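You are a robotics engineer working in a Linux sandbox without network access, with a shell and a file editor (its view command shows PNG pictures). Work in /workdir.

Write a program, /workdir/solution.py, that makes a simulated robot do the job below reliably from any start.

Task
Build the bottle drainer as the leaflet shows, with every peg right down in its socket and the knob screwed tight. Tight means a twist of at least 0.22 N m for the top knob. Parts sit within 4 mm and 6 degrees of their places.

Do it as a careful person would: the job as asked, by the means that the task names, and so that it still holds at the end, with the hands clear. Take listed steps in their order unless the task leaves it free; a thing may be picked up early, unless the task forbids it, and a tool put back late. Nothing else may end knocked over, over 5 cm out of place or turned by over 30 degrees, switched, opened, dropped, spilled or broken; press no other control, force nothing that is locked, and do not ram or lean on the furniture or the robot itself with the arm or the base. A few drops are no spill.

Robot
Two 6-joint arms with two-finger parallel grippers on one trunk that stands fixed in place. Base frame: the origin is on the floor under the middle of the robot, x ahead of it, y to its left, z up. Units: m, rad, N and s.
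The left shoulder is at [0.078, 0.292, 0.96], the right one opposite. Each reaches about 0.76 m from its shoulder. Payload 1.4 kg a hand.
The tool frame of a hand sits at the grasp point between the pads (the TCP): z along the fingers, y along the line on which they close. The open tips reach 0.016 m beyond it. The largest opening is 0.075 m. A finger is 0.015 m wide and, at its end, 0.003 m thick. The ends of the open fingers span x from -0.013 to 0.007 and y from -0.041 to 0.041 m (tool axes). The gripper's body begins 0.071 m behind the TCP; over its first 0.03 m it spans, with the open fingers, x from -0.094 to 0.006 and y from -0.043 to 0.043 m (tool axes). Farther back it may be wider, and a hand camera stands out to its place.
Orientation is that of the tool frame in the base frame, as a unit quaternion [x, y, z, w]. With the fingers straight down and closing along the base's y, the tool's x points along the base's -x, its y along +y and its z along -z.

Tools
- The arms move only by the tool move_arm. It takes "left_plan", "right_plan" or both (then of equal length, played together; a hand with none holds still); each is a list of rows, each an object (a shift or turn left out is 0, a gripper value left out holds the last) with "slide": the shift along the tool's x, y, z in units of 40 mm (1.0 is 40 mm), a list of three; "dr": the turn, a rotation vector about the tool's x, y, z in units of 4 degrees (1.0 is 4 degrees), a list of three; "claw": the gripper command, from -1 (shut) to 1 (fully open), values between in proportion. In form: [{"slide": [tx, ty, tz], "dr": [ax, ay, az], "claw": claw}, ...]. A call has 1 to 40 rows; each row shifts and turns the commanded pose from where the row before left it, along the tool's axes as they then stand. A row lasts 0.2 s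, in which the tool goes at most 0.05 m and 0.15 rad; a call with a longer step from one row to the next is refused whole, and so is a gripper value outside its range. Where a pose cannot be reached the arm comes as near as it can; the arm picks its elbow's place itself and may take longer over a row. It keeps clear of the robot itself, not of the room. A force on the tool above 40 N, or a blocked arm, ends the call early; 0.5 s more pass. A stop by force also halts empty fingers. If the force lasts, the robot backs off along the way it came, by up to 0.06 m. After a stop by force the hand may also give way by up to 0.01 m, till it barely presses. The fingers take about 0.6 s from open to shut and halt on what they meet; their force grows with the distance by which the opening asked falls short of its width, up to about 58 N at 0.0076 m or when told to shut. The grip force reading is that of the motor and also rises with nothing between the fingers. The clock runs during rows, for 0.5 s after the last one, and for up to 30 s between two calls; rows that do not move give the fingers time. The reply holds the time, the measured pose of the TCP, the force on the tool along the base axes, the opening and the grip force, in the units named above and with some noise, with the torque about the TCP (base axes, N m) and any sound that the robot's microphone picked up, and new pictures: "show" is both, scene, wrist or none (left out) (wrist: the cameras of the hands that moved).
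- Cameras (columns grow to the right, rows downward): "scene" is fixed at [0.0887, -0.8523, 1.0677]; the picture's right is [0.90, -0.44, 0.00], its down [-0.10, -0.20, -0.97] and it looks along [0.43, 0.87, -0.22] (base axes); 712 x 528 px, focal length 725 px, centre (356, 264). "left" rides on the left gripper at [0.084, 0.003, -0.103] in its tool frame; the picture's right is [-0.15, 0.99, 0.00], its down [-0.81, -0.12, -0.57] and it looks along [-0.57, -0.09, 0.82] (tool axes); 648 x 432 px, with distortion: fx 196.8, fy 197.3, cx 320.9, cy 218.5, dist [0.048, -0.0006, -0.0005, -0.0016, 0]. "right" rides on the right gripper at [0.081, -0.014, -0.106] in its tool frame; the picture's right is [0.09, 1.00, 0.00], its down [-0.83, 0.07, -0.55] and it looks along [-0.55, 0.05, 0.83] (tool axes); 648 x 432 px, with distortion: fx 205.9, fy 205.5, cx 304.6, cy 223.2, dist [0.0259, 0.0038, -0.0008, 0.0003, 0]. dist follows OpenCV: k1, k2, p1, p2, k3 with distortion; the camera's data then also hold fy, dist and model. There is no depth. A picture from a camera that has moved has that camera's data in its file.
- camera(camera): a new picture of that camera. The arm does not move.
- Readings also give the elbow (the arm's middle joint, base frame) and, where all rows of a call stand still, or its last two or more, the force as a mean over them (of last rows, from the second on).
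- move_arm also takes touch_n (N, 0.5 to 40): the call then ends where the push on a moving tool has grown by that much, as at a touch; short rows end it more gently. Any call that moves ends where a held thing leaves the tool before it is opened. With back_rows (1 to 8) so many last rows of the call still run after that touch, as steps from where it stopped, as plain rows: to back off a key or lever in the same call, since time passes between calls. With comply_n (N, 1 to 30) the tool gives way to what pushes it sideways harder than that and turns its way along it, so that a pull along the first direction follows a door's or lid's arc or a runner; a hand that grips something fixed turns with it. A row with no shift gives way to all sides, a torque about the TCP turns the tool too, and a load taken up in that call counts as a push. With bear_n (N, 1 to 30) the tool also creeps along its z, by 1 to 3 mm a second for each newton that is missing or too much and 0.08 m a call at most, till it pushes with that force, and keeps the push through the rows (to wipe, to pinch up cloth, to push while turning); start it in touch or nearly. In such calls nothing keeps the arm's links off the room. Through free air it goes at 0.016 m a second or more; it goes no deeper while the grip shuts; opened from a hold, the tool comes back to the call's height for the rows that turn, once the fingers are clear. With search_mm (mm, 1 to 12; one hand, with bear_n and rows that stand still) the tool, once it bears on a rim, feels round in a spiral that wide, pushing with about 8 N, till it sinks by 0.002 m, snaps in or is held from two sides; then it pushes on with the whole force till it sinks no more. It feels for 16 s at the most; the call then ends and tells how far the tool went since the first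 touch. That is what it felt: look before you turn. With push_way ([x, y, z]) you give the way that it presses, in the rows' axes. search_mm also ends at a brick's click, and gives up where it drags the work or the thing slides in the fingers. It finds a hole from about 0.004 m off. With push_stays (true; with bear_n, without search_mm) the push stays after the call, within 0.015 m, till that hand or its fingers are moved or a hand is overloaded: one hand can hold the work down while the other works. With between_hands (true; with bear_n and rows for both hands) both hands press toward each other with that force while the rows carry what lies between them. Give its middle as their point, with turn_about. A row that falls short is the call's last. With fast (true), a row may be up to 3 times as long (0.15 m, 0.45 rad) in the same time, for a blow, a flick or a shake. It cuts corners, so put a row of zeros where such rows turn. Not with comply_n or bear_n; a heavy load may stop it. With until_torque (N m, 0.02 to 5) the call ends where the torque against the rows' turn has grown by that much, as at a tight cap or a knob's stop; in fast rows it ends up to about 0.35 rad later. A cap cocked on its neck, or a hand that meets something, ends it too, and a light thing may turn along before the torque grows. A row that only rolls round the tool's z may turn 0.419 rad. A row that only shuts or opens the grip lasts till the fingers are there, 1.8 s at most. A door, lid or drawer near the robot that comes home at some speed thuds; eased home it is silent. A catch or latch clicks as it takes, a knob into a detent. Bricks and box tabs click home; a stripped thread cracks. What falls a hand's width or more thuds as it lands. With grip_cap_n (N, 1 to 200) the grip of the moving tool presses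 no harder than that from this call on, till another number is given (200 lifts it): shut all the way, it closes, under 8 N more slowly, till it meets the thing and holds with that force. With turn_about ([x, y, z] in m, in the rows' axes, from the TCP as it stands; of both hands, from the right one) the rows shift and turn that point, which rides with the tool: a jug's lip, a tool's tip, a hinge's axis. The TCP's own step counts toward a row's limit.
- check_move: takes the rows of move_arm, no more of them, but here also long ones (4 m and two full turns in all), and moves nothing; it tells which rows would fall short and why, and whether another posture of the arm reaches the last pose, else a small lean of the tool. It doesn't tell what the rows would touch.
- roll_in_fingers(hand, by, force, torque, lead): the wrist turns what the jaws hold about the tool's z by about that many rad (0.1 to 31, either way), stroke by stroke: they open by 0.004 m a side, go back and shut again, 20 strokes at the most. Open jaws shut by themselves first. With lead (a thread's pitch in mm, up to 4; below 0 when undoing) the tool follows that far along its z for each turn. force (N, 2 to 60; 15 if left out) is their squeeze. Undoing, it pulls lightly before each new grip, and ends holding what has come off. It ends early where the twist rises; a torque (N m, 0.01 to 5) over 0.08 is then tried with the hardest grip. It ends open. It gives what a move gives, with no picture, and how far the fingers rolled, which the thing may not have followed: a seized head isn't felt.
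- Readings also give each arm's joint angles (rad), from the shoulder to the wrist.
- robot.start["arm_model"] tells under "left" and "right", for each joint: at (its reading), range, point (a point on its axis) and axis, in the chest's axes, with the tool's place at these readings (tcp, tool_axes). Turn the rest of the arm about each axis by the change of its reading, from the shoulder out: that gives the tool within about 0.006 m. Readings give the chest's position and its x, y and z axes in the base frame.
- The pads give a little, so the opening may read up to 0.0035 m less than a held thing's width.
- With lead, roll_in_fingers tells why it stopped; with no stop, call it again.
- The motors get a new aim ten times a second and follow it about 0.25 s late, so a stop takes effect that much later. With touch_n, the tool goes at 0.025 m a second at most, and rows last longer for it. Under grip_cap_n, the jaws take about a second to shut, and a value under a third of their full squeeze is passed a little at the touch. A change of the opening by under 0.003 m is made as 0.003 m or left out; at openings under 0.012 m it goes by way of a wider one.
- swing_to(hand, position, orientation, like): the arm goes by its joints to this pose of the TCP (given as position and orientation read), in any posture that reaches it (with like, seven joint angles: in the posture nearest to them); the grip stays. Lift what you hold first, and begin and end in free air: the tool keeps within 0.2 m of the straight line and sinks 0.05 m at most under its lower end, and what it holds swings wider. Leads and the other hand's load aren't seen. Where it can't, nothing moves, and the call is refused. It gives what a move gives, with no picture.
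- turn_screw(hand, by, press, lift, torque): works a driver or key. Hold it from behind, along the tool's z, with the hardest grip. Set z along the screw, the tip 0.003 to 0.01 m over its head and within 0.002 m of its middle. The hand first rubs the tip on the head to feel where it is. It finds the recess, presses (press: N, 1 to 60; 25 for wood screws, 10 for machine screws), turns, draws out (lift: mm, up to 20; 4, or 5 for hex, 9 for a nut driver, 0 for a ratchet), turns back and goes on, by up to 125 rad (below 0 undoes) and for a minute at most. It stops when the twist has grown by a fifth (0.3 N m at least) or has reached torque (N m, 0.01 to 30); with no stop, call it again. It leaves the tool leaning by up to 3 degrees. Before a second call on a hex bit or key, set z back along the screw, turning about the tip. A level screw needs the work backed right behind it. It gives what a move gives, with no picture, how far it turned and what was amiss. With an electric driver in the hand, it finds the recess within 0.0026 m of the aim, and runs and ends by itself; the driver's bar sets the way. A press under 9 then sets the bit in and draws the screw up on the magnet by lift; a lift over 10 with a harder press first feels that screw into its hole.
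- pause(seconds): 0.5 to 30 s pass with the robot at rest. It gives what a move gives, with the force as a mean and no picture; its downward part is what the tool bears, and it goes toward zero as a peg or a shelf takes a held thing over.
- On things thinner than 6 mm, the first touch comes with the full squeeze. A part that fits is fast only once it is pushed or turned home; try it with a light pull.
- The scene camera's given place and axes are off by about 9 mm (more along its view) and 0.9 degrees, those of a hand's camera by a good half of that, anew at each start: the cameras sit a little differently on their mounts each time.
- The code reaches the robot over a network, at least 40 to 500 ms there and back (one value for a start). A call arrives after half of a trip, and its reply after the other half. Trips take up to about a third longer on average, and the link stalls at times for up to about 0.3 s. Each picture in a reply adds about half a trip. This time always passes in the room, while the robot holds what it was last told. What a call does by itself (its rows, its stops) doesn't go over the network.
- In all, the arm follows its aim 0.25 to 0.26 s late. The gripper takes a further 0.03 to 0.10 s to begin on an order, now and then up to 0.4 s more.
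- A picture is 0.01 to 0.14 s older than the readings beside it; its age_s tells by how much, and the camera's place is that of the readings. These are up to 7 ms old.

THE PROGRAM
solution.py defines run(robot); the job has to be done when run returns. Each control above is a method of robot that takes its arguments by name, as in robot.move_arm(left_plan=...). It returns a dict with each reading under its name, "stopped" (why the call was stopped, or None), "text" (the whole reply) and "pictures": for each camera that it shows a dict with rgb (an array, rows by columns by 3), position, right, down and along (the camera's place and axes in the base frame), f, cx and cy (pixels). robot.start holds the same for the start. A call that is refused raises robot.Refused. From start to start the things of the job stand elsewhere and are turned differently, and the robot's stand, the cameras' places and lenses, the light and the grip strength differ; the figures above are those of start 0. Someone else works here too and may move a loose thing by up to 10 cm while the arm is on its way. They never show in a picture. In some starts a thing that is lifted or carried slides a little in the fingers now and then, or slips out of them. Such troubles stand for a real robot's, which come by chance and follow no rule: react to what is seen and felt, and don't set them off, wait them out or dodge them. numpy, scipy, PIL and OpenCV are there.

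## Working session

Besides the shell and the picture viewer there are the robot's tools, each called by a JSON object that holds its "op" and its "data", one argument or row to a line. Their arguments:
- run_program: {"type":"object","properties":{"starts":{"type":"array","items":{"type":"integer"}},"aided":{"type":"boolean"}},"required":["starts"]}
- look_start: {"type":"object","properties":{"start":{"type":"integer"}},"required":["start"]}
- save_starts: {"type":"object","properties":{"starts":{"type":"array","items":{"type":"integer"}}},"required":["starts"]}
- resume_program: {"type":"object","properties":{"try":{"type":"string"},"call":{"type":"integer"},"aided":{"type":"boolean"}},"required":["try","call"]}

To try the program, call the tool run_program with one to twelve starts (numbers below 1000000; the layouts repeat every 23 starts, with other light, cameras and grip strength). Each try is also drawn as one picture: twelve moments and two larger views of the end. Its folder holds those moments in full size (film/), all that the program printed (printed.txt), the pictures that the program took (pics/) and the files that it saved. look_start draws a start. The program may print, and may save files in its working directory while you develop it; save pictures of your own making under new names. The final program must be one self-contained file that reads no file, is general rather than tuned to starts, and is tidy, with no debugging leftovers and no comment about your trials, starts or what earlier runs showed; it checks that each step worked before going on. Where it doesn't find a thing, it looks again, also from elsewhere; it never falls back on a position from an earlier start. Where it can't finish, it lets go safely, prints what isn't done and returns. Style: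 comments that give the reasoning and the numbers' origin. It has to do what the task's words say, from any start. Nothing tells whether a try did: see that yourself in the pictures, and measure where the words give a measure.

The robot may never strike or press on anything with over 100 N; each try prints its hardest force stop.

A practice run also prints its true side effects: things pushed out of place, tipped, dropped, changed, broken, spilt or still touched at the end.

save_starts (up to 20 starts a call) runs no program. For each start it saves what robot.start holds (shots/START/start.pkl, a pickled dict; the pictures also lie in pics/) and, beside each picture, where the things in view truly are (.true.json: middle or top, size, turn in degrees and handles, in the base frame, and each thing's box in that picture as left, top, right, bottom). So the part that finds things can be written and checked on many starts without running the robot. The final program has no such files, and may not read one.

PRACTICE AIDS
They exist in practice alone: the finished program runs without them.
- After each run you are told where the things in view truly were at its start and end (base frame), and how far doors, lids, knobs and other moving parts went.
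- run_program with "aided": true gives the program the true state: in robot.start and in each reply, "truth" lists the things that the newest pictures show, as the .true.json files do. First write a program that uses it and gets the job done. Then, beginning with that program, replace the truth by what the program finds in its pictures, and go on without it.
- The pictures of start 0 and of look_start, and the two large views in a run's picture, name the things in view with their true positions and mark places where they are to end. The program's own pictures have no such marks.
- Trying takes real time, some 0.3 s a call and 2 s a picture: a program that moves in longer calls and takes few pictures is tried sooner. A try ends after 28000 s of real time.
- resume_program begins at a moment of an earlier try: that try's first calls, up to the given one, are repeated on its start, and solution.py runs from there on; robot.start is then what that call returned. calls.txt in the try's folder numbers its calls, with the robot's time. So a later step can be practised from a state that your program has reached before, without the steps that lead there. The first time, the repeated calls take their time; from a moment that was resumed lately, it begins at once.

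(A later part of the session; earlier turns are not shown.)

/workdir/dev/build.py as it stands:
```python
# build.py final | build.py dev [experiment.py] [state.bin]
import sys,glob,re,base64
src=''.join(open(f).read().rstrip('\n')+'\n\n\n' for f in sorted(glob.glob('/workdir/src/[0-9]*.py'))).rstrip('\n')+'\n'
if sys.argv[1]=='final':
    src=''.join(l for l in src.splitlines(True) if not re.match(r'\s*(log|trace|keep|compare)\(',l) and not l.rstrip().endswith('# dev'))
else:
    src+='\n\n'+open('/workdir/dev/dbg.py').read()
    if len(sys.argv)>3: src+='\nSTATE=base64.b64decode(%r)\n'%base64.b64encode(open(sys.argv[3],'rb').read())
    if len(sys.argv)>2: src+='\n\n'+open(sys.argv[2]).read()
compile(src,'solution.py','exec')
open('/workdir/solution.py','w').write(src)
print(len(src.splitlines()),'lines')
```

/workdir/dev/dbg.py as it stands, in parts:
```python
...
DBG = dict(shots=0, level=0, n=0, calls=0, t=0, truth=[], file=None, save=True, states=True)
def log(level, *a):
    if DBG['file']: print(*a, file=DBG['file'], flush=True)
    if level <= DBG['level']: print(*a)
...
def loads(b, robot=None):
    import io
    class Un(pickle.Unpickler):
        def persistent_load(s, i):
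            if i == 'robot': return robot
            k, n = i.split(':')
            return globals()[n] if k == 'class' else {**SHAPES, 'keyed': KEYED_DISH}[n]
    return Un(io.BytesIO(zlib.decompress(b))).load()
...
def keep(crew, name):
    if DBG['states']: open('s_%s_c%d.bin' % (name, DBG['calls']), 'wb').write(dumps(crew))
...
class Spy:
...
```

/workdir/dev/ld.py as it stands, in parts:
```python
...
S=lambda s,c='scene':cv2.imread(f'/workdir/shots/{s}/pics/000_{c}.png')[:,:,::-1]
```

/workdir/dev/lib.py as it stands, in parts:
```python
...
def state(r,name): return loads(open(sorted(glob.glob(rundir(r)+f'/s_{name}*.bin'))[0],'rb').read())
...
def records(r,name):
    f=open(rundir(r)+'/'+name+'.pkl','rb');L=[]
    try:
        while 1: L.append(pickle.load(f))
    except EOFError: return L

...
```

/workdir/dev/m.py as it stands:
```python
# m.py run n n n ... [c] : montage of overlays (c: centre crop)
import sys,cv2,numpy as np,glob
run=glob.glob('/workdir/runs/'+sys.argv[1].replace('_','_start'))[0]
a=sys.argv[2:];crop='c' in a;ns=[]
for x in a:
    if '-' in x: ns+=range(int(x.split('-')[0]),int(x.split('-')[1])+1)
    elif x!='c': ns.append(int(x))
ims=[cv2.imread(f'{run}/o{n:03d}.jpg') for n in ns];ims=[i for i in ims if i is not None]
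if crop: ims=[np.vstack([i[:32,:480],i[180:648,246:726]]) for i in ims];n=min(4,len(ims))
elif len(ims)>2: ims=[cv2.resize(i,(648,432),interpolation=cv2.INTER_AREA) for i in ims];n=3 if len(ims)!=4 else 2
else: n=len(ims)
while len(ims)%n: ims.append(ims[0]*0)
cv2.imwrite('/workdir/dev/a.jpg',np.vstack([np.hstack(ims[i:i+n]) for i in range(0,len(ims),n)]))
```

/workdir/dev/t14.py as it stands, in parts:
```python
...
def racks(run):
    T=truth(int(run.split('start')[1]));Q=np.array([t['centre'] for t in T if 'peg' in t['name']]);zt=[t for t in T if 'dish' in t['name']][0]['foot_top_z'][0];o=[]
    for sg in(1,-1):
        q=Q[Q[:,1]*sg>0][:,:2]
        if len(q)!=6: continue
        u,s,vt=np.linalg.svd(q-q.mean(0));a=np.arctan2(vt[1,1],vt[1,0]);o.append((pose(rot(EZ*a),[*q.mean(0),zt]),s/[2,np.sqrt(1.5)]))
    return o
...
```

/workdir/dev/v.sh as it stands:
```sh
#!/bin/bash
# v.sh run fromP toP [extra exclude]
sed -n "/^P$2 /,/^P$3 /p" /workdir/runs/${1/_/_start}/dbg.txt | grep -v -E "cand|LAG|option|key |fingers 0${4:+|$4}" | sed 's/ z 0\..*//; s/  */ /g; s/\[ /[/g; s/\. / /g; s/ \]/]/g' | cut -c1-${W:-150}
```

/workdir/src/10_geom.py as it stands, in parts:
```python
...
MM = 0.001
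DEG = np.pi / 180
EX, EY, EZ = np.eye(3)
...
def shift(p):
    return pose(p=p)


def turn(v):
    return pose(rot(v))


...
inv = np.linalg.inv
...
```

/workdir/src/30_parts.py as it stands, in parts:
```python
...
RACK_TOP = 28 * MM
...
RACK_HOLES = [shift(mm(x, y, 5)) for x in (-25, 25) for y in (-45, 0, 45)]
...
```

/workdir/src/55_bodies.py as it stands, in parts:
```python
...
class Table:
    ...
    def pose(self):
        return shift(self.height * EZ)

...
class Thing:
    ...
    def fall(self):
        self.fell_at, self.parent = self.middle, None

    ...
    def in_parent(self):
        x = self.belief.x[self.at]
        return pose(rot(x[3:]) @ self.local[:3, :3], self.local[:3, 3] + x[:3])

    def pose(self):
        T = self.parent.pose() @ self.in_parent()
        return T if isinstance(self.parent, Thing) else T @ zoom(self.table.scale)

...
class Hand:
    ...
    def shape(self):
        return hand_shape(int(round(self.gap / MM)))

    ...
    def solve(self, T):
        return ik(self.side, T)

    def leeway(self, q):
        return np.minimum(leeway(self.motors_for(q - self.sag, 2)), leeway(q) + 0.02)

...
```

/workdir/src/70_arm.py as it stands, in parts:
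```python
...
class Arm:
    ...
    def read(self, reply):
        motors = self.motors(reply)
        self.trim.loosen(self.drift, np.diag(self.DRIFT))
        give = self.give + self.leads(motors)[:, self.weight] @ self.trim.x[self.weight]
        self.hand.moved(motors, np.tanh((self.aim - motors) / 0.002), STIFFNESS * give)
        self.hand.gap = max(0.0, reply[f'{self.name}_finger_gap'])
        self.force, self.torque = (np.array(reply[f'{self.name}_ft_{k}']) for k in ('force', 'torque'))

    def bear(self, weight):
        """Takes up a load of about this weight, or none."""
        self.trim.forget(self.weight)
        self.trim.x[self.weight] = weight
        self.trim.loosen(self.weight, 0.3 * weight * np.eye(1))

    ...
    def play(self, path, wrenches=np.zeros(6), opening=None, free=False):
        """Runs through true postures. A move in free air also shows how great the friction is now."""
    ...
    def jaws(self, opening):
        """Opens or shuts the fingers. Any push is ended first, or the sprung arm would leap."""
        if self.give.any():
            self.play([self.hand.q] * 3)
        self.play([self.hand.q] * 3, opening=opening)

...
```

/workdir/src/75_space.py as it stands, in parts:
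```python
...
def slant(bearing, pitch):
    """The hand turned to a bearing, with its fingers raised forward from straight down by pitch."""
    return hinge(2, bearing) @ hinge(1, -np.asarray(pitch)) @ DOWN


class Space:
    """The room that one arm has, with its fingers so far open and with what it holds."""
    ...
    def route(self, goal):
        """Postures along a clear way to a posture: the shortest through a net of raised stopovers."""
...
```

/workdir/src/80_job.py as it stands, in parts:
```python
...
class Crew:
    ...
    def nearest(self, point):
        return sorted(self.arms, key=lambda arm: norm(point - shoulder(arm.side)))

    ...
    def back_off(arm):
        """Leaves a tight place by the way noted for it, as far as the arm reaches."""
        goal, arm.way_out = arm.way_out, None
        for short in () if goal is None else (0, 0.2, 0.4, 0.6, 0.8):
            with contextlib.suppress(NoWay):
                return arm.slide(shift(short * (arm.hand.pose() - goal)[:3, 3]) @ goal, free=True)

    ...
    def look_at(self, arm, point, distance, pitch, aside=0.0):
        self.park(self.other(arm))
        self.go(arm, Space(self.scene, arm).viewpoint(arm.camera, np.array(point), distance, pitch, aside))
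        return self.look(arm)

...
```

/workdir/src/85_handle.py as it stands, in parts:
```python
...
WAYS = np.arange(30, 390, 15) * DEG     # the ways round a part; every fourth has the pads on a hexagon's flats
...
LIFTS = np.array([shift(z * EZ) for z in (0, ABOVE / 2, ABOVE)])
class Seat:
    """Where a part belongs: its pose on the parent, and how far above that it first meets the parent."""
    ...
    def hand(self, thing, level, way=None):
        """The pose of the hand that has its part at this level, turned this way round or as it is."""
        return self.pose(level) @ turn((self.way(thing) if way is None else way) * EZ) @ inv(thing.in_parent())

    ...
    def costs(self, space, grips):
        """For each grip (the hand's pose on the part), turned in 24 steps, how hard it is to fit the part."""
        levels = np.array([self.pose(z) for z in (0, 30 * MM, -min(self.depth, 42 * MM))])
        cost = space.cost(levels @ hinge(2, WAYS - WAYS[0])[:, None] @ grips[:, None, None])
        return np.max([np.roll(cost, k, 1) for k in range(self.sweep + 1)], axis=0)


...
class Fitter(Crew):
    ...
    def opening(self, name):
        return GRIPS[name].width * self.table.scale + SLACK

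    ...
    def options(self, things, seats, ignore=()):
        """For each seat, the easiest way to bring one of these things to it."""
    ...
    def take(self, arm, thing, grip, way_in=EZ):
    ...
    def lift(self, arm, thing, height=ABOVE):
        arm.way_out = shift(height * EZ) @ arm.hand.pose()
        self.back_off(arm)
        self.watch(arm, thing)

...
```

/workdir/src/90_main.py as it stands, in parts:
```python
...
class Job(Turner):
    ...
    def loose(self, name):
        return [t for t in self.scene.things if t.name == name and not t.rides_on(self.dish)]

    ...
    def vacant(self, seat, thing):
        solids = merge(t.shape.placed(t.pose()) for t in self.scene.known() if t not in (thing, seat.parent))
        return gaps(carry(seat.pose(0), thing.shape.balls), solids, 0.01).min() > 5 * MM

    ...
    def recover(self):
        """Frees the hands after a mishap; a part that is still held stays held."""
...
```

```bash
cd /workdir/dev; ./v.sh 026_38 73 75 "near|truth|likeliest" | head -32; ./v.sh 026_40 59 61 "near|truth|likeliest" | head -30;  ./v.sh 026_39 67 69 "near|truth|likeliest" | head -30; ./v.sh 026_43 63 65 "near|truth|likeliest" | head -30
```

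```text
P73 c258 t611 right watch<enter<fill [-0.4 -0.4 -0.2] dis 0.66/678 gre 0.64/430 kno 0.61/30 peg 0.60/48 peg 0.85/84 peg 0.67/57 peg 0.22/38 peg 0.90/7
 in hand [53.3 0.3 78.8] [-0.573 -0.005 -0.819] x [0.1 0.3 -0.2 -4.2 3.2 3.4] gap 0.0115
 second try 1 False [71.126 0.85] [80.245 0.916]
 at 10 [0.3 -1.4 9.4]
 in [-0.9 0.2 -3.5] [0.2 0.1 0.1] [0.7 -0.9 0.4]
 in [-1.7 -0.1 -4.9] [-0.1 -0.1 0.1] [-5.6 -0.6 0.2]
 in [-0.7 1.1 -5] [0.1 -0.1 0] [-1.4 -1.1 0.8]
 in [-0.5 1.7 -5.2] [0.3 -0.1 0.1] [0.3 -1.8 2]
 push 4 [-1 3.4 -6.4] 27.1 [-1.2 1.3 7.4]
 push 7 [-1 3.7 -7] 27.1 [-0.2 -1.1 7.2]
 push 10 [-1.7 3.5 -8.5] 27.1 [0.4 -0.8 10.1]
 push 13 [-1.7 2.5 -11.6] 27.1 [-0 1.4 11]
 push 16 [-1.9 1.5 -20.5] 27.1 [0.3 0.9 14.1]
 push 16 [-2.2 1.6 -21.6] 27.1 [-0.8 1.2 16]
 push 19 [-2.4 1.5 -22.9] 27.1 [-0.4 0.1 20.6]
 push 22 [-2.3 -0.4 -27.3] 27.1 [-0.5 0.1 22.2]
P74 c278 t645 right release<fill<persist [-0 -0.2 0.2] dis 0.73/773 gre 0.73/507 kno 0.66/28 peg 0.67/26 peg 0.84/92 peg 0.85/37 peg 0.67/35 peg 0.79/
 proud 2.2 0.84 92 0.5
done fit peg 6 in the green hub 648.5
P75 c281 t652 right look_at<inspect<<lambda> [0 0.4 0.1] dis 0.73/804 gre 0.72/600 kno 0.66/21 rac 0.81/113 peg 0.79/46 peg 0.89/74 peg 0.83/63 peg 0.
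P59 c200 t420 right watch<enter<fill [0.1 -0.2 -0] dis 0.66/697 gre 0.65/412 red 0.56/183 spa 0.89/115 rac 0.78/263 rac 0.56/18 peg 0.32/24 peg 0.63/3
 in hand [42.5 0.1 91.5] [-0.427 -0 -0.904] x [0.1 0.1 -0.2 -0.3 6.1 0.4] gap 0.0122
 second try 1 False [64.001 0.881] [71.276 0.936]
 at 10 [0.2 0.4 10]
 in [1.1 -1.2 -2.8] [0.1 -0.3 -0.1] [-1.8 -1.5 0.5]
 in [-1.1 0.6 -3.5] [-0 0.2 0.1] [-1.2 -0.1 0.9]
 in [-0.8 0.2 -4.6] [0 0.2 0] [-2.3 -0.7 1.5]
 in [-1.3 1.4 -5.3] [0.2 0.3 -0.1] [-2.8 -2 2.2]
 push 4 [-2.5 1.9 -5.6] 28.5 [1.1 0.4 7.7]
 push 7 [-3.3 1.7 -6.8] 28.5 [1.4 -1.1 8.3]
 push 10 [-2.7 1.2 -8.9] 28.5 [0.8 -0 11.8]
 push 13 [-1.2 0.3 -13] 28.5 [1.2 -0.4 12.2]
 push 16 [-0.7 -0.6 -17.9] 28.5 [-0.2 -0.6 12.7]
 push 19 [1.2 -2.2 -23.5] 28.5 [-1.6 0.1 14.6]
 push 19 [0.6 -1.8 -28.5] 28.5 [-0.4 -0.2 17.5]
P60 c218 t445 right release<fill<persist [0.1 -0.4 -0] dis 0.68/703 gre 0.67/492 red 0.57/185 spa 0.89/114 rac 0.78/195 peg 0.43/26 peg 0.00/0 peg 0.9
 proud 1.7 0.91 86 0.7
done fit peg 5 in the green hub 448.8
 way knob 0.9 0.9
 way red hub 1.1 1.1
 way spacer 0.3 0.1
 costs [np.float64(0.7)] ('right', 30)
P61 c221 t455 right confirm<grasp<take [-0.3 -0.1 -0.2] dis 0.75/798 gre 0.71/461 red 0.47/87 spa 0.91/75 rac 0.50/215 peg 0.58/46 peg 0.88/69 peg 0.7
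P67 c235 t528 right watch<enter<fill [-0.7 -0.6 -0.4] dis 0.69/754 gre 0.70/505 red 0.54/115 spa 0.68/68 peg 0.74/53 peg 0.65/63 peg 0.79/78 peg 0.78/
 in hand [40.4 0 86.5] [-0.413 -0.001 -0.911] x [12.5 0.1 -6.3 -1.1 141.8 -1.7] gap 0.0118
 at 10 [1.2 3.2 12.1]
 in [1.4 -0.5 -1.9] [0.1 0.1 -0.2] [-0.5 0.5 0.3]
 in [1.6 -1.8 -4.5] [0.2 0.4 -0.2] [-1.9 -0.3 0.7]
 in [0.5 -0.2 -5] [0.2 0.1 -0.4] [2.2 -0.1 2.7]
 in [0.1 0.8 -6.3] [0.1 -0.1 0] [0 -0.2 0.4]
 push 4 [-1.5 -1.3 -12.1] 27.5 [-0.2 0.6 4.4]
 push 4 [-1.8 -1.5 -13] 27.5 [0.5 -3.1 5.2]
 push 7 [-2.1 -1.7 -15.6] 27.5 [0.7 -2 7.7]
 push 10 [-2.7 -1.2 -19.6] 27.5 [-0.3 -0 11.3]
 push 13 [-3.2 -1.1 -21.6] 27.5 [-1.4 -1 13.4]
 push 16 [-3.7 -0.9 -23.5] 27.5 [0.8 -1.6 18.6]
 push 19 [-3.9 0 -26.9] 27.5 [-0.6 1 18.9]
 push 22 [-2.9 -5.7 -39.8] 27.5 [-1.4 2.2 19.4]
P68 c255 t560 right release<fill<persist [0.5 -0.1 0.3] dis 0.71/898 gre 0.72/621 red 0.58/58 spa 0.71/72 peg 0.77/53 peg 0.73/63 peg 0.81/88 peg 0.86
 proud -0.8 0.86 87 0.5
done fit peg 5 in the green hub 563.7
 way knob inf inf
 way red hub 3.7 3.7
 way spacer 3.3 3.3
 costs [np.float64(inf)] ('left', 10)
 better place [0.2 0.48 0.53 0.49 0.42 0.34 0.29 0.13 0.01 0 0]
 swing plan dish -90 [-0.002 -0.006 0] right 2.0 0.75 60
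P69 c258 t580 right confirm<grasp<shove [-0 -0.3 -0.1] dis 0.84/373 red 0.59/157 spa 0.75/50 rac 0.70/57 peg 0.76/79 peg 0.89/82 peg 0.97/55
P63 c221 t488 right watch<enter<fill [-0.2 -0.3 -0] dis 0.65/732 gre 0.64/495 red 0.57/39 spa 0.52/9 rac 0.60/132 peg 0.75/54 peg 0.69/62 peg 0.68/79 
 in hand [26.7 0.2 99.5] [-0.243 -0.003 -0.97] x [0.1 -0.1 -1 -1.2 -9.9 -3.9] gap 0.0122
 at 10 [0.6 -0.8 9.8]
 in [-0.7 -0.8 -3.1] [-0 -0 0.2] [-1 0.3 -0.1]
 in [0.4 0 -3.6] [-0.1 0.1 0] [-1.7 -0.2 0.3]
 in [-0.2 0.6 -4.3] [-0 -0 -0.1] [-3 -2.1 1.7]
 in [-0.3 0.4 -4.5] [0 0 -0.2] [-1.9 -1.7 4.8]
 push 4 [-0.6 0.1 -4.4] 29.7 [-1 -0.4 6.5]
 push 7 [-1 -0.3 -6.4] 29.7 [-1.2 -1 7.1]
 push 10 [-1.4 -0.2 -9.5] 29.7 [0.2 -1.4 9.9]
 push 13 [-1.6 -0.8 -17.9] 29.7 [-0.9 0 9.9]
 push 13 [-1.6 -0.5 -25.9] 29.7 [0.8 -0.5 9.1]
 push 13 [-1.9 -1 -29] 29.7 [-1 -0.7 14.7]
 push 16 [-2.2 -1.3 -29.2] 29.7 [-0.3 -0.7 22.1]
 push 19 [-2.6 -0.9 -29.3] 29.7 [0.7 -2.1 23.2]
 push 22 [-3 -1.3 -29.3] 29.7 [-0.4 -0.6 26.4]
 push 25 [-3.4 -1.9 -29.3] 29.7 [-0.2 -0.3 30.7]
P64 c241 t518 right release<fill<persist [0 -0.4 0.1] dis 0.63/812 gre 0.61/565 spa 0.45/12 rac 0.60/146 peg 0.72/22 peg 0.73/78 peg 0.58/87 peg 0.67/
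 proud -1.2 0.73 78 0.9
done fit peg 5 in the green hub 521.9
 way knob 1.0 1.0
 way red hub 0.2 0.2
 way spacer 0.5 0.5
 costs [np.float64(1.3)] ('right', 50)
P65 c244 t530 right confirm<grasp<take [-0.1 0.1 0] spa 0.74/66 rac 0.72/347
```

```bash
cd /workdir/dev; grep -h crossed ../runs/026_*/dbg.txt | head -8; ./v.sh 026_30 94 98 "near|truth" | head -30; ./v.sh 026_39 102 105 "near|truth" | head -30; sleep 500; cat o0.txt o1.txt
```

```text
   crossed 0.74 51 [-0.6 -0.   1. ] [ 0.3  0.5 -0.1]
   crossed 0.71 34 [0.  0.  1.5] [ 0.1  3.3 -0.1]
   crossed 0.82 54 [ 0.3 -0.  -0.8] [0.2 0.1 0. ]
   crossed 0.82 57 [ 0.1 -0.  -1. ] [ 0.1 -0.8 -0. ]
   crossed 0.61 34 [-0.2 -0.   1.6] [ 0.9  2.6 -0.7]
   crossed 0.8 51 [-8.4  0.   3.1] [ 0.  -0.5  0. ]
   crossed 0.95 44 [-1.3  0.1  0.1] [-0.1  4.1 -0.2]
   crossed 0.93 43 [ 2.6 -0.   1.3] [-0.9 11.7  0.4]
P94 c349 t694 right watch<lift<fetch [0 0 0.] kno 0.66/40
 in hand [17.5 -0 26.3] [-0.737 0.002 -0.676] x [-1 -0 0.8 26.1 -38.8 20.2] gap 0.0357
 second try 1 False [30.186 0.686] [31.905 0.709]
P95 c351 t698 right watch<enter<fill [0 -0.4 0.2] dis 0.64/489 red 0.60/393 kno 0.55/47 rac 0.65/38 peg 0.77/22 peg 0.94/48
 in hand [17.1 0 26.7] [-0.724 0.002 -0.69] x [-1.5 0 1.1 36.3 -57.9 29.4] gap 0.0357
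 second try 1 True [31.946 0.729] [31.408 0.596]
TROUBLE fit the knob the knob may have slid in the fingers P 95 c 351 watch<enter<fill<<lambda><persist
P96 c354 t712 left cross_check<fill<<lambda> [-0.4 0.5 -0.2] dis 0.59/564 gre 0.60/296 red 0.53/173 spa 0.71/18 kno 0.70/33 rac 0.70/100 peg 0.71/37 p
 likeliest knob [13, 13, 13, 14, 14, 14, 14]
 crossed 0.71 34 [0 0 1.5] [0.1 3.3 -0.1]
P97 c355 t712 right cross_check<fill<<lambda> [0.2 0.4 -0.1] dis 0.58/850 gre 0.54/388 red 0.49/256 spa 0.69/21 kno 0.66/37 rac 0.73/128 peg 0.51/51 p
 in hand [18.4 0 26.5] [-0.77 0.002 -0.638] x [-7.1 0 7.8 0.5 -298 0.1] gap 0.0357
P98 c358 t727 right watch<enter<fill [-0 0.1 0.2] dis 0.66/493 red 0.62/398 kno 0.64/38 rac 0.71/28 peg 0.85/23 peg 0.95/48
P102 c392 t884 right watch<enter<fill [0.7 0.1 0.6] dis 0.72/747 gre 0.79/246 red 0.67/424 spa 0.82/22 kno 0.53/51 rac 0.74/301 peg 0.98/6 peg 0.88/81
 in hand [14.1 0 25.1] [-0.708 -0.002 -0.706] x [-1.6 0 0.8 -23.1 -76.7 -18.8] gap 0.0342
 second try 1 True [33.344 0.608] [32.594 0.573]
TROUBLE fit the knob the knob may have slid in the fingers P 102 c 392 watch<enter<fill<<lambda><persist
P103 c396 t898 left cross_check<fill<<lambda> [0 -0.2 0.1] dis 0.59/604 gre 0.58/280 red 0.51/185 spa 0.61/16 kno 0.61/34 rac 0.69/92 peg 0.51/32 peg 
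 likeliest knob [10, 10, 10, 11, 11, 11, 5]
 crossed 0.61 34 [-0.2 -0 1.6] [0.9 2.6 -0.7]
P104 c397 t898 right cross_check<fill<<lambda> [0.3 -0.3 0] dis 0.69/920 gre 0.69/425 red 0.62/285 spa 0.77/26 kno 0.64/45 rac 0.72/190 peg 0.71/60 pe
 in hand [14.4 -0.2 25.7] [-0.749 0.007 -0.663] x [-7.6 -0.1 7 4.9 -304.7 -5.4] gap 0.0342
P105 c400 t911 right watch<enter<fill [-0.9 1 1.2] dis 0.72/597 red 0.67/426 spa 0.50/5 kno 0.64/47 rac 0.78/300 peg 0.91/70 peg 0.90/59
024_0 121s 2286:gre1 2302:spa1 2300:spa2 2302:spa1
024_10 115s 2241:peg1 2230:spa1 2232:peg1 2250:peg1
024_21 132s 2010:red2 2009:red2 2011:red2 2011:red2
024_7 109s 2097:red1 2105:gre2 2109:gre2 2105:gre2
025_10 104s 2248:spa1 2246:spa2 2252:spa1 2248:spa1
025_12 114s 2686:peg2 2737:gre1 2734:gre1 2734:gre1
025_14 98s 2024:peg1 2115:spa1 2119:spa1 2101:gre1
025_3 99s 2734:red1 2757:red1 2764:red1 2750:red2
024_1 127s 2257:red1 2264:spa1 2255:red1 2263:red1
024_16 131s 1938:gre1 1961:gre1 1972:gre1 1958:peg1
024_6 110s 2333:gre1 2329:red1 2331:gre1 2333:gre1
024_8 115s 2602:gre1 2613:peg1 2619:peg1 2618:peg1
025_11 110s 2775:peg1 2828:gre1 2826:gre1 2825:gre1
025_13 94s 2618:peg1 2592:gre2 2614:peg1 2608:peg1
025_2 110s 2666:peg1 2689:peg1 2690:peg1 2693:peg1
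025_4 99s 1910:dis1 1973:peg1 1990:peg1 1987:peg1
```

```bash
cd /workdir/dev; cat > x10.py <<'EOF'
def run(robot):
    c=loads(STATE,Spy(robot));S=c.scene
    def drop(arm,t):
        log(1,'DROP',t.name,t.middle);arm.jaws(arm.hand.gap+5*MM);arm.bear(0);t.fall();arm.way_out=LIFTS[-1]@arm.hand.pose();c.back_off(arm)
    for k,how in enumerate(('lift','lift','mid','seat','lift','spacer','knob')):
      try:
        free=[s for s in c.sockets[S.green] if not s.part]
        if how in ('spacer','knob'):
            t=getattr(S,how);(o,)=c.options([t],[c.stack[t]])
            if not o.arm: continue
            c.take(o.arm,t,o.grip);c.lift(o.arm,t);drop(o.arm,t);continue
        things=[t for t in c.loose('peg') if t.parent is S.racks[k%2]]
        o=min(c.options(things,free),key=lambda o:o.cost);c.take(o.arm,o.thing,o.grip);c.lift(o.arm,o.thing)
        if how!='lift':
            arm,thing,seat=o.arm,o.thing,o.seat
            space = Space(c.scene, arm, c.opening(thing.name), [thing], alone=True)
            way=WAYS[seat.costs(space, inv(thing.in_parent())[None])[0].argmin()]-WAYS[0]
            path=Space(S,arm).route(arm.hand.solve(seat.hand(thing,30*MM,way)))
            arm.play(path[:len(path)//3] if how=='mid' else path)
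        drop(o.arm,o.thing)
      except Trouble as e: log(0,'trouble',e);c.recover()
    keep(c,'dropped')
    for t in S.things:
        if t.fell_at is not None:
            p=np.r_[t.fell_at[:2],c.table.height]
            for aside in (0,40):
                with contextlib.suppress(Trouble): c.look_at(c.nearest(p)[0],p,0.26,20*DEG,aside*DEG);keep(c,'v%d'%DBG['shots'])
EOF
grep -n "^done" ../runs/026_start24/dbg.txt | head -7; ls ../runs/026_start24/*.bin ../runs/026_start40/*.bin ../runs/026_start45/*.bin ../runs/026_start39/*.bin | grep -E "s_(0[5-9]|1[0-4])"; cat o0.txt o1.txt | sort | tail -22
```

```text
1:done raise the hands 6.5
241:done look over the table 75.1
245:done find the post 86.1
286:done fit the green hub 138.9
336:done fit peg 1 in the green hub 192.0
389:done fit peg 2 in the green hub 243.8
442:done fit peg 3 in the green hub 319.8
../runs/026_start24/s_051_c51.bin
../runs/026_start24/s_080_c80.bin
../runs/026_start24/s_108_c108.bin
../runs/026_start24/s_115_c115.bin
../runs/026_start24/s_141_c141.bin
../runs/026_start39/s_055_c55.bin
../runs/026_start39/s_086_c86.bin
../runs/026_start39/s_116_c116.bin
../runs/026_start39/s_148_c148.bin
../runs/026_start40/s_051_c51.bin
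../runs/026_start40/s_083_c83.bin
../runs/026_start40/s_112_c112.bin
../runs/026_start40/s_141_c141.bin
../runs/026_start45/s_052_c52.bin
../runs/026_start45/s_081_c81.bin
../runs/026_start45/s_109_c109.bin
../runs/026_start45/s_136_c136.bin
024_0 121s 2286:gre1 2302:spa1 2300:spa2 2302:spa1
024_1 127s 2257:red1 2264:spa1 2255:red1 2263:red1
024_10 115s 2241:peg1 2230:spa1 2232:peg1 2250:peg1
024_16 131s 1938:gre1 1961:gre1 1972:gre1 1958:peg1
024_21 132s 2010:red2 2009:red2 2011:red2 2011:red2
024_6 110s 2333:gre1 2329:red1 2331:gre1 2333:gre1
024_7 109s 2097:red1 2105:gre2 2109:gre2 2105:gre2
024_8 115s 2602:gre1 2613:peg1 2619:peg1 2618:peg1
025_10 104s 2248:spa1 2246:spa2 2252:spa1 2248:spa1
025_11 110s 2775:peg1 2828:gre1 2826:gre1 2825:gre1
025_12 114s 2686:peg2 2737:gre1 2734:gre1 2734:gre1
025_13 94s 2618:peg1 2592:gre2 2614:peg1 2608:peg1
025_14 98s 2024:peg1 2115:spa1 2119:spa1 2101:gre1
025_2 110s 2666:peg1 2689:peg1 2690:peg1 2693:peg1
025_3 99s 2734:red1 2757:red1 2764:red1 2750:red2
025_4 99s 1910:dis1 1973:peg1 1990:peg1 1987:peg1
```

```bash
cd /workdir; python dev/build.py dev dev/x10.py runs/026_start24/s_080_c80.bin
```

```text
2495 lines
```

{"op": "resume_program", "data": {
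  "try": "026_start24",
  "call": 80,
  "aided": true
}}

```text
start 24: the program ran to its end; ended at 451 s after 107 calls; force stops 0; side effects: bt peg2 was dropped, not set down; picture: runs/028_start24/film.png
truly, at the start (base frame, m): drip dish middle [0.518, -0.08, 0.823], turned -175.0 degrees; green hub middle [0.738, -0.171, 0.747], turned 77.0 degrees; red hub middle [0.708, 0.171, 0.747], turned 151.0 degrees; drainer peg middle [0.5, 0.217, 0.783], turned 154.0 degrees; drainer peg middle [0.551, 0.21, 0.783], turned -76.0 degrees; drainer peg middle [0.493, 0.172, 0.783], turned 173.0 degrees; drainer peg middle [0.544, 0.164, 0.783], turned 94.0 degrees; drainer peg middle [0.486, 0.126, 0.783], turned -8.0 degrees; drainer peg middle [0.537, 0.118, 0.783], turned 92.0 degrees; drainer peg middle [0.505, -0.33, 0.783], turned 147.0 degrees; drainer peg middle [0.554, -0.346, 0.783], turned -144.0 degrees; drainer peg middle [0.491, -0.374, 0.783], turned 162.0 degrees; drainer peg middle [0.54, -0.39, 0.783], turned -81.0 degrees; drainer peg middle [0.477, -0.419, 0.783], turned 17.0 degrees; drainer peg middle [0.526, -0.434, 0.783], turned -61.0 degrees; wooden spacer middle [0.695, 0.285, 0.747], turned -108.0 degrees
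truly, at the end (base frame, m): drip dish middle [0.518, -0.08, 0.823], turned -175.0 degrees; green hub middle [0.519, -0.08, 0.778], turned 65.0 degrees; red hub middle [0.708, 0.171, 0.747], turned 151.0 degrees; drainer peg middle [0.499, 0.217, 0.783], turned 160.0 degrees; drainer peg middle [0.587, 0.135, 0.744], turned -107.0 degrees; drainer peg middle [0.492, 0.171, 0.783], turned -171.0 degrees; drainer peg middle [0.539, 0.169, 0.783], turned 93.0 degrees; drainer peg middle [0.485, 0.126, 0.783], turned -7.0 degrees; drainer peg middle [0.536, 0.118, 0.783], turned 92.0 degrees; drainer peg middle [0.505, -0.33, 0.783], turned 163.0 degrees; drainer peg middle [0.459, -0.086, 0.809], turned -74.0 degrees; drainer peg middle [0.491, -0.375, 0.783], turned 162.0 degrees; drainer peg middle [0.54, -0.391, 0.783], turned -82.0 degrees; drainer peg middle [0.487, -0.273, 0.725], turned -71.0 degrees; drainer peg middle [0.525, -0.435, 0.783], turned -62.0 degrees; wooden spacer middle [0.695, 0.285, 0.747], turned -111.0 degrees
trouble the hand does not settle on the knob
```

```bash
cd /workdir/dev; grep -E "DROP|at grasp|^P" ../runs/028_start24/dbg.txt | cut -c1-130 | tail -42; python - <<'EOF'
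exec(open('lib.py').read())
C=records('028_24','calls')
T=[x['truth'] for n,x in C if x.get('truth')]
for t in T[-1]:
    if 'peg' in t['name'] and t['centre'][2]<.76: print(t)
EOF
```

```text
P8 c25 t259 left confirm<close_in<grasp [-0.   0.1  0.2] dis 0.67/516 gre 0.65/228 red 0.57/97 spa 0.84/86 kno 0.59/3 rac 0.76/517
   at grasp [ 0.4 -0.9  0. ]
P9 c28 t264 left watch<lift [0.2 0.1 0. ] dis 0.63/634 gre 0.58/311 red 0.55/136 spa 0.88/77 kno 0.66/6 rac 0.80/378 rac 0.66/218 
DROP peg [0.587 0.132 0.916]
P10 c34 t283 right confirm<grasp<take [-0.3  0.2 -0.5] dis 0.72/337 gre 0.66/200 red 0.50/163 kno 0.79/18 rac 0.82/304 z 0.7195 s 
P11 c36 t286 right confirm<close_in<grasp [ 0.  -0.2 -0.6] dis 0.68/232 gre 0.60/118 red 0.52/112 kno 0.71/10 rac 0.80/292 z 0.719
   at grasp [0.8 0.8 0.1]
P12 c39 t291 right watch<lift [0.5 0.1 0.2] dis 0.71/344 gre 0.64/205 red 0.50/166 kno 0.69/3 rac 0.81/258 peg 0.90/58 z 0.7196 s 
DROP peg [ 0.48  -0.167  0.859]
P13 c45 t311 left confirm<grasp<take [0.1 0.5 0.3] dis 0.67/599 gre 0.61/294 red 0.59/145 spa 0.85/72 kno 0.62/15 rac 0.74/305 rac
P14 c47 t314 left confirm<close_in<grasp [ 0.1 -0.6  0.1] dis 0.67/637 gre 0.60/318 red 0.52/105 spa 0.84/81 kno 0.66/12 rac 0.75/
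   at grasp [-0.1 -1.3 -1.1]
P15 c50 t319 left watch<lift [-0.  -0.2 -0.1] dis 0.66/599 gre 0.61/294 red 0.56/189 spa 0.85/72 kno 0.62/15 rac 0.74/251 rac 0.73
DROP peg [0.493 0.169 0.829]
P16 c54 t328 left confirm<grasp<take [ 0.7 -0.3  0.8] red 0.67/374 spa 0.85/112 z 0.7195 s 1.031
P17 c56 t331 left confirm<close_in<grasp [-0.  -0.3 -0. ] red 0.70/295 spa 0.88/73 z 0.7195 s 1.032
   at grasp [ 0.2  0.7 -0.6]
P18 c59 t336 left watch<lift [ 0.8 -0.1  0.4] red 0.67/386 spa 0.83/57 z 0.7195 s 1.032
DROP spacer [0.696 0.284 0.794]
P19 c64 t354 right confirm<grasp<take [-0.1  1.8 -2. ] kno 0.73/68 rac 0.83/250 z 0.7195 s 1.032
P20 c66 t358 right confirm<close_in<grasp [-1.6  0.9 -0.8] kno 0.72/73 rac 0.74/233 z 0.7196 s 1.032
   at grasp [-26.8  13.6 -40.8]
P21 c69 t364 right confirm<close_in<grasp [-0.7  0.2 -0.5] kno 0.74/72 rac 0.78/234 z 0.7196 s 1.032
   at grasp [-25.9  15.5 -41.1]
P22 c72 t370 right confirm<close_in<grasp [-0.2  0.6 -0.7] kno 0.75/72 rac 0.81/233 z 0.7197 s 1.032
   at grasp [-25.5  16.1 -41.3]
P23 c75 t377 right confirm<close_in<grasp [-0.4  0.3 -0.4] kno 0.74/72 rac 0.80/235 z 0.7197 s 1.032
   at grasp [-24.5  17.1 -41.7]
P24 c78 t384 right confirm<close_in<grasp [-0.1  0.2 -0.2] kno 0.75/72 rac 0.80/232 z 0.7197 s 1.032
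   at grasp [-25.1  16.5 -41.5]
P25 c84 t406 left look_at [0.  0.1 0. ] dis 0.76/4 red 0.62/291 spa 0.90/84 rac 0.49/74 z 0.7197 s 1.032
P26 c86 t409 left look_at [ 0.6 -0.2  0.3] red 0.67/369 spa 0.88/91 z 0.7197 s 1.032
P27 c88 t413 left look_at [ 0.1  0.3 -0.1] dis 0.37/225 gre 0.32/130 red 0.53/214 spa 0.85/77 kno 0.55/8 rac 0.66/388 z 0.7197 s 1
P28 c90 t417 left look_at [ 0.1 -0.  -0.3] dis 0.89/52 red 0.53/190 spa 0.84/58 rac 0.67/357 z 0.7197 s 1.032
P29 c92 t420 left look_at [ 0. -0.  0.] dis 0.68/629 gre 0.62/295 red 0.49/165 spa 0.80/53 kno 0.63/15 rac 0.70/263 rac 0.71/129 p
P30 c94 t424 left look_at [ 0.3 -0.1  0.2] dis 0.73/134 gre 0.56/37 red 0.48/145 spa 0.75/44 rac 0.71/290 z 0.7197 s 1.032
P31 c96 t428 left look_at [0.  0.2 0.1] dis 0.68/589 gre 0.60/282 red 0.52/55 spa 0.82/61 kno 0.65/13 rac 0.63/261 rac 0.72/212 pe
P32 c98 t431 left look_at [ 0.4 -0.1 -0. ] dis 0.83/75 red 0.40/168 rac 0.68/340 z 0.7197 s 1.032
P33 c101 t441 right look_at [ 0.2 -0.2  0. ] dis 0.62/664 gre 0.58/331 red 0.44/115 spa 0.53/32 kno 0.66/14 rac 0.52/6 rac 0.82/25
P34 c103 t444 right look_at [ 0.4 -0.2 -0.2] dis 0.76/185 gre 0.61/62 kno 0.72/17 rac 0.68/104 rac 0.78/197 z 0.7196 s 1.032
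P35 c105 t447 right look_at [0.2 0.3 0.2] dis 0.68/410 gre 0.58/268 red 0.41/55 spa 0.54/41 kno! 0.11/34 rac 0.67/253 rac 0.64/159
P36 c107 t451 right look_at [-0.3  0.1 -0. ] dis 0.65/413 gre 0.58/226 red 0.50/37 rac 0.56/11 z 0.7195 s 1.032
{'name': 'drainer peg', 'centre': [0.587, 0.135, 0.744], 'size': [0.013, 0.013, 0.119], 'yaw': -107.0, 'tilt': 70, 'foot_top_z': [0.715, 0.774]}
{'name': 'drainer peg', 'centre': [0.487, -0.273, 0.725], 'size': [0.013, 0.013, 0.119], 'yaw': -71.0, 'tilt': 90, 'foot_top_z': [0.716, 0.734]}
```

```bash
cd /workdir/dev; python m.py 028_24 27 31 32 33 34 35
```

```text
(no output)
```

View /workdir/dev/a.jpg

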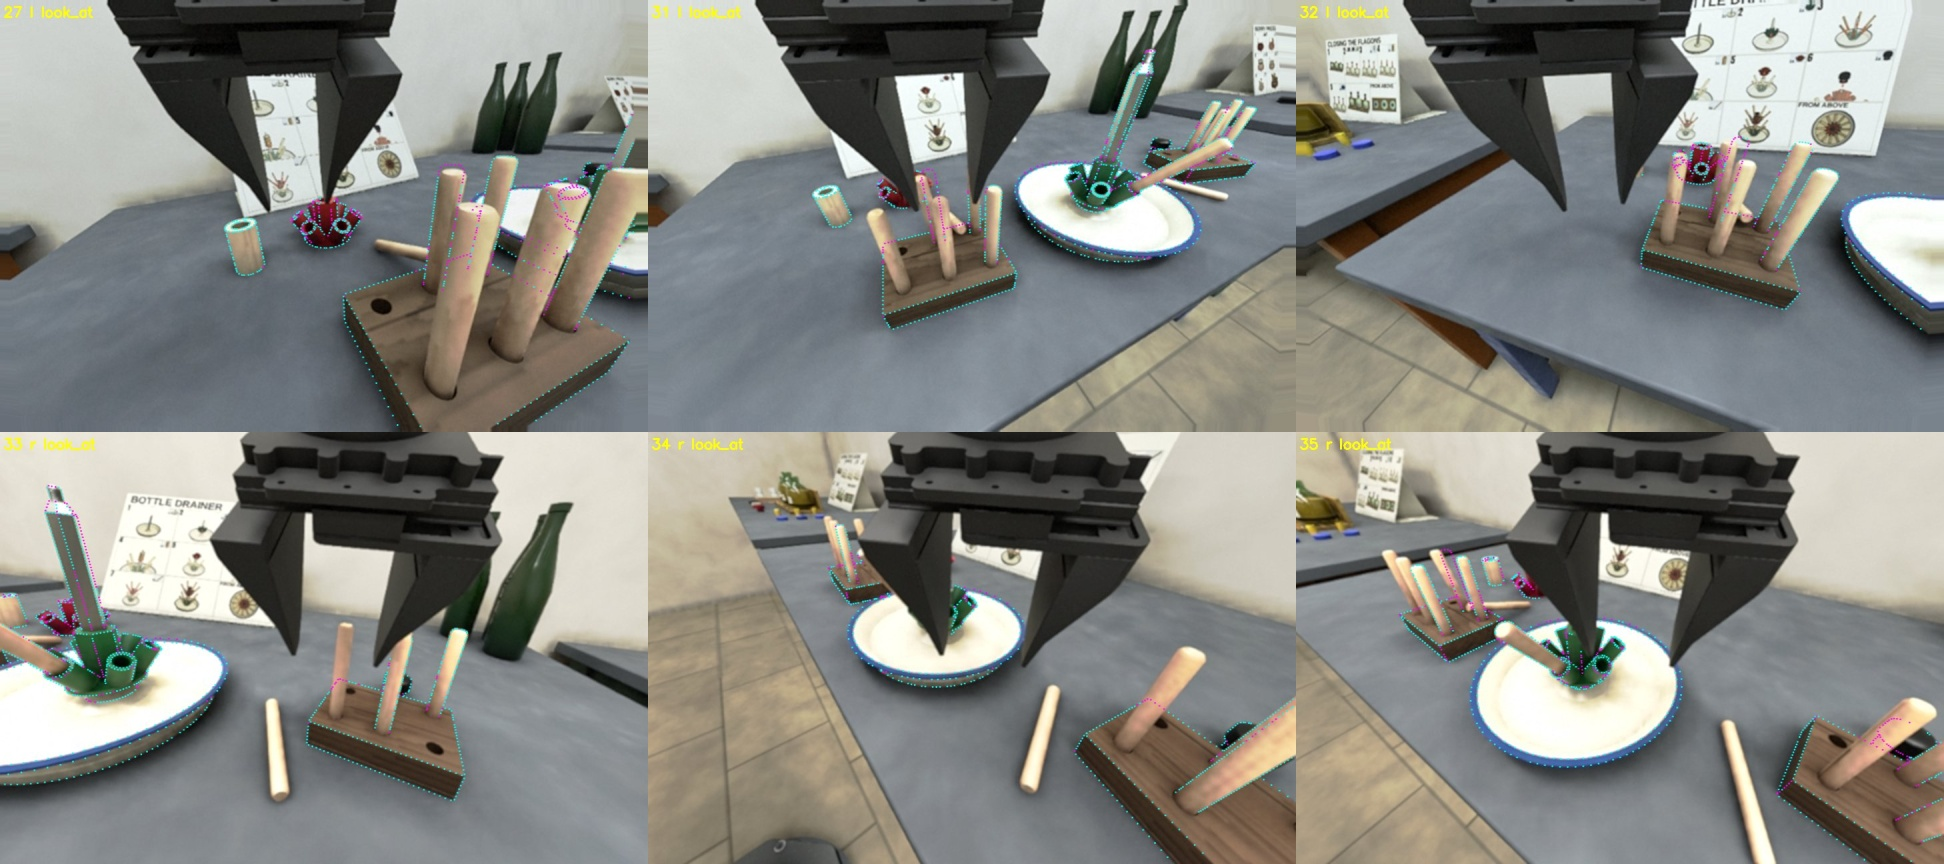

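```bash
cd /workdir/dev; cat > t34.py <<'EOF'
exec(open('lib.py').read())
PIT=np.r_[-110:-20:10,50:150:10]
def grips(name):
    poses = shift(99*MM * EZ) @ slant(WAYS, PIT[:,None] * DEG)
    poses[..., 3] -= 11*MM * poses[..., 2]
    return poses,np.zeros(poses.shape[:2])
print(PIT)
for r,st,hub in (('026_24','080','green'),('026_24','5','red'),('026_39','148','green'),('026_39','6','red')):
    c=state(r,st);S=c.scene;c.grips=grips;G=grips('')[0]
    hub=getattr(S,hub);seats=[s for s in c.sockets[hub] if not s.part];t=c.loose('peg')[0]
    racks=[Seat('peg', rack, T, RACK_TOP - T[2, 3]) for rack in S.racks for T in RACK_HOLES];racks=[s for s in racks if c.vacant(s,t)]
    for L in (seats,racks):
        print(r,len(L),np.min([s.costs(Space(S,a,c.opening('peg'),[t],alone=True),G[:,0]).min(1) for s in L for a in c.arms],0).round(1))
rng=np.random.default_rng(0)
for d in (.35,.42,.48,.54,.6):
  for yaw in (0,30,60,90):
    best=np.full(len(PIT),np.inf)
    for flip in (0,180):
        T=shift((.06+d,.3,.727))@turn((yaw+flip)*DEG*EZ)@turn(np.pi/2*EY)@shift(-.0575*EZ)
        P=T@G;q=c.arms[0].hand.solve(LIFTS@P[:,:,None]);ok=(leeway(q).min(-1)>.06)&(np.abs(P[...,2,1])<.3)&(P[...,2,2]<0)
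        best[ok.any(1)]=0
    print(d,yaw,PIT[best==0])
EOF
OMP_NUM_THREADS=1 python t34.py; cat o0.txt o1.txt | wc -l
```

```text
[-110 -100  -90  -80  -70  -60  -50  -40  -30   50   60   70   80   90  100  110  120  130  140]
026_24 5 [inf inf inf inf 3.3 2.2 2.  1.4 0.8 0.1 0.1 0.1 0.1 0.1 0.3 1.4 inf inf inf]
026_24 2 [inf inf inf 2.1 1.1 1.  1.  1.  1.2 0.9 1.1 1.2 1.2 inf inf inf inf inf inf]
026_24 4 [inf inf inf inf 3.9 2.5 1.4 0.7 0.5 0.1 0.1 0.1 0.1 0.1 0.2 0.8 inf inf inf]
026_24 9 [inf inf inf 1.1 0.8 0.7 0.6 0.6 0.6 0.  0.  0.1 0.2 inf inf inf inf inf inf]
026_39 3 [inf inf inf inf inf inf inf inf inf 0.4 0.1 0.2 0.5 3.6 3.3 2.2 inf inf inf]
026_39 4 [inf inf inf 1.  0.7 0.7 0.7 0.6 0.6 0.2 0.1 0.1 0.2 inf inf inf inf inf inf]
026_39 4 [inf inf inf inf inf 2.3 1.9 1.3 0.9 0.1 0.1 0.1 0.1 0.1 0.3 0.8 3.3 inf inf]
026_39 9 [inf inf inf 1.1 0.7 0.5 0.5 0.4 0.4 0.  0.  0.  0.2 inf inf inf inf inf inf]
0.35 0 [-110 -100  -90  -80  -70  -60  -50  -40   80   90  100  110  120  130  140]
0.35 30 [-110 -100  -90  -80  -70  -60  -50  -40  -30   70   80   90  100  110  120  130  140]
0.35 60 [-110 -100  -90  -80  -70  -60  -50  -40  -30   50   60   70   80   90  100  110  120  130  140]
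0.35 90 [-110 -100  -90  -80  -70  -60  -50   50   60   70   80   90  100  110  120  130  140]
0.42 0 [-110 -100  -90  -80  -70  -60  -50  -40  -30   90  100  110  120  130  140]
0.42 30 [-110 -100  -90  -80  -70  -60  -50  -40  -30   80   90  100  110  120  130  140]
0.42 60 [-110 -100  -90  -80  -70  -60  -50  -40  -30   50   60   70   80   90  100  110  120  130  140]
0.42 90 [-110 -100  -90  -80  -70  -60  -50   50   60   70   80   90  100  110  120  130  140]
0.48 0 [-100  -90  -80  -70  -60  -50  -40  -30  100  110  120  130  140]
0.48 30 [-100  -90  -80  -70  -60  -50  -40  -30  100  110  120  130  140]
0.48 60 [-110 -100  -90  -80  -70  -60  -50  -40  -30   50   60   70   80   90  100  110  120  130  140]
0.48 90 [-110 -100  -90  -80  -70  -60  -50   50   60   70   80   90  100  110  120  130  140]
0.54 0 [-80 -70 -60 -50 -40 -30 120 130 140]
0.54 30 [-90 -80 -70 -60 -50 -40 -30 110 120 130 140]
0.54 60 [-100  -90  -80  -70  -60  -50  -40  -30   50   60   70   80   90  100  110  120  130  140]
0.54 90 [-110 -100  -90  -80  -70  -60  -50   60   70   80   90  100  110  120  130  140]
0.6 0 [-70 -60 -50 -40 -30 130 140]
0.6 30 [-70 -60 -50 -40 -30 120 130 140]
0.6 60 [-80 -70 -60 -50 -40 -30  50  60  70  80  90 120 130 140]
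0.6 90 []
30
```

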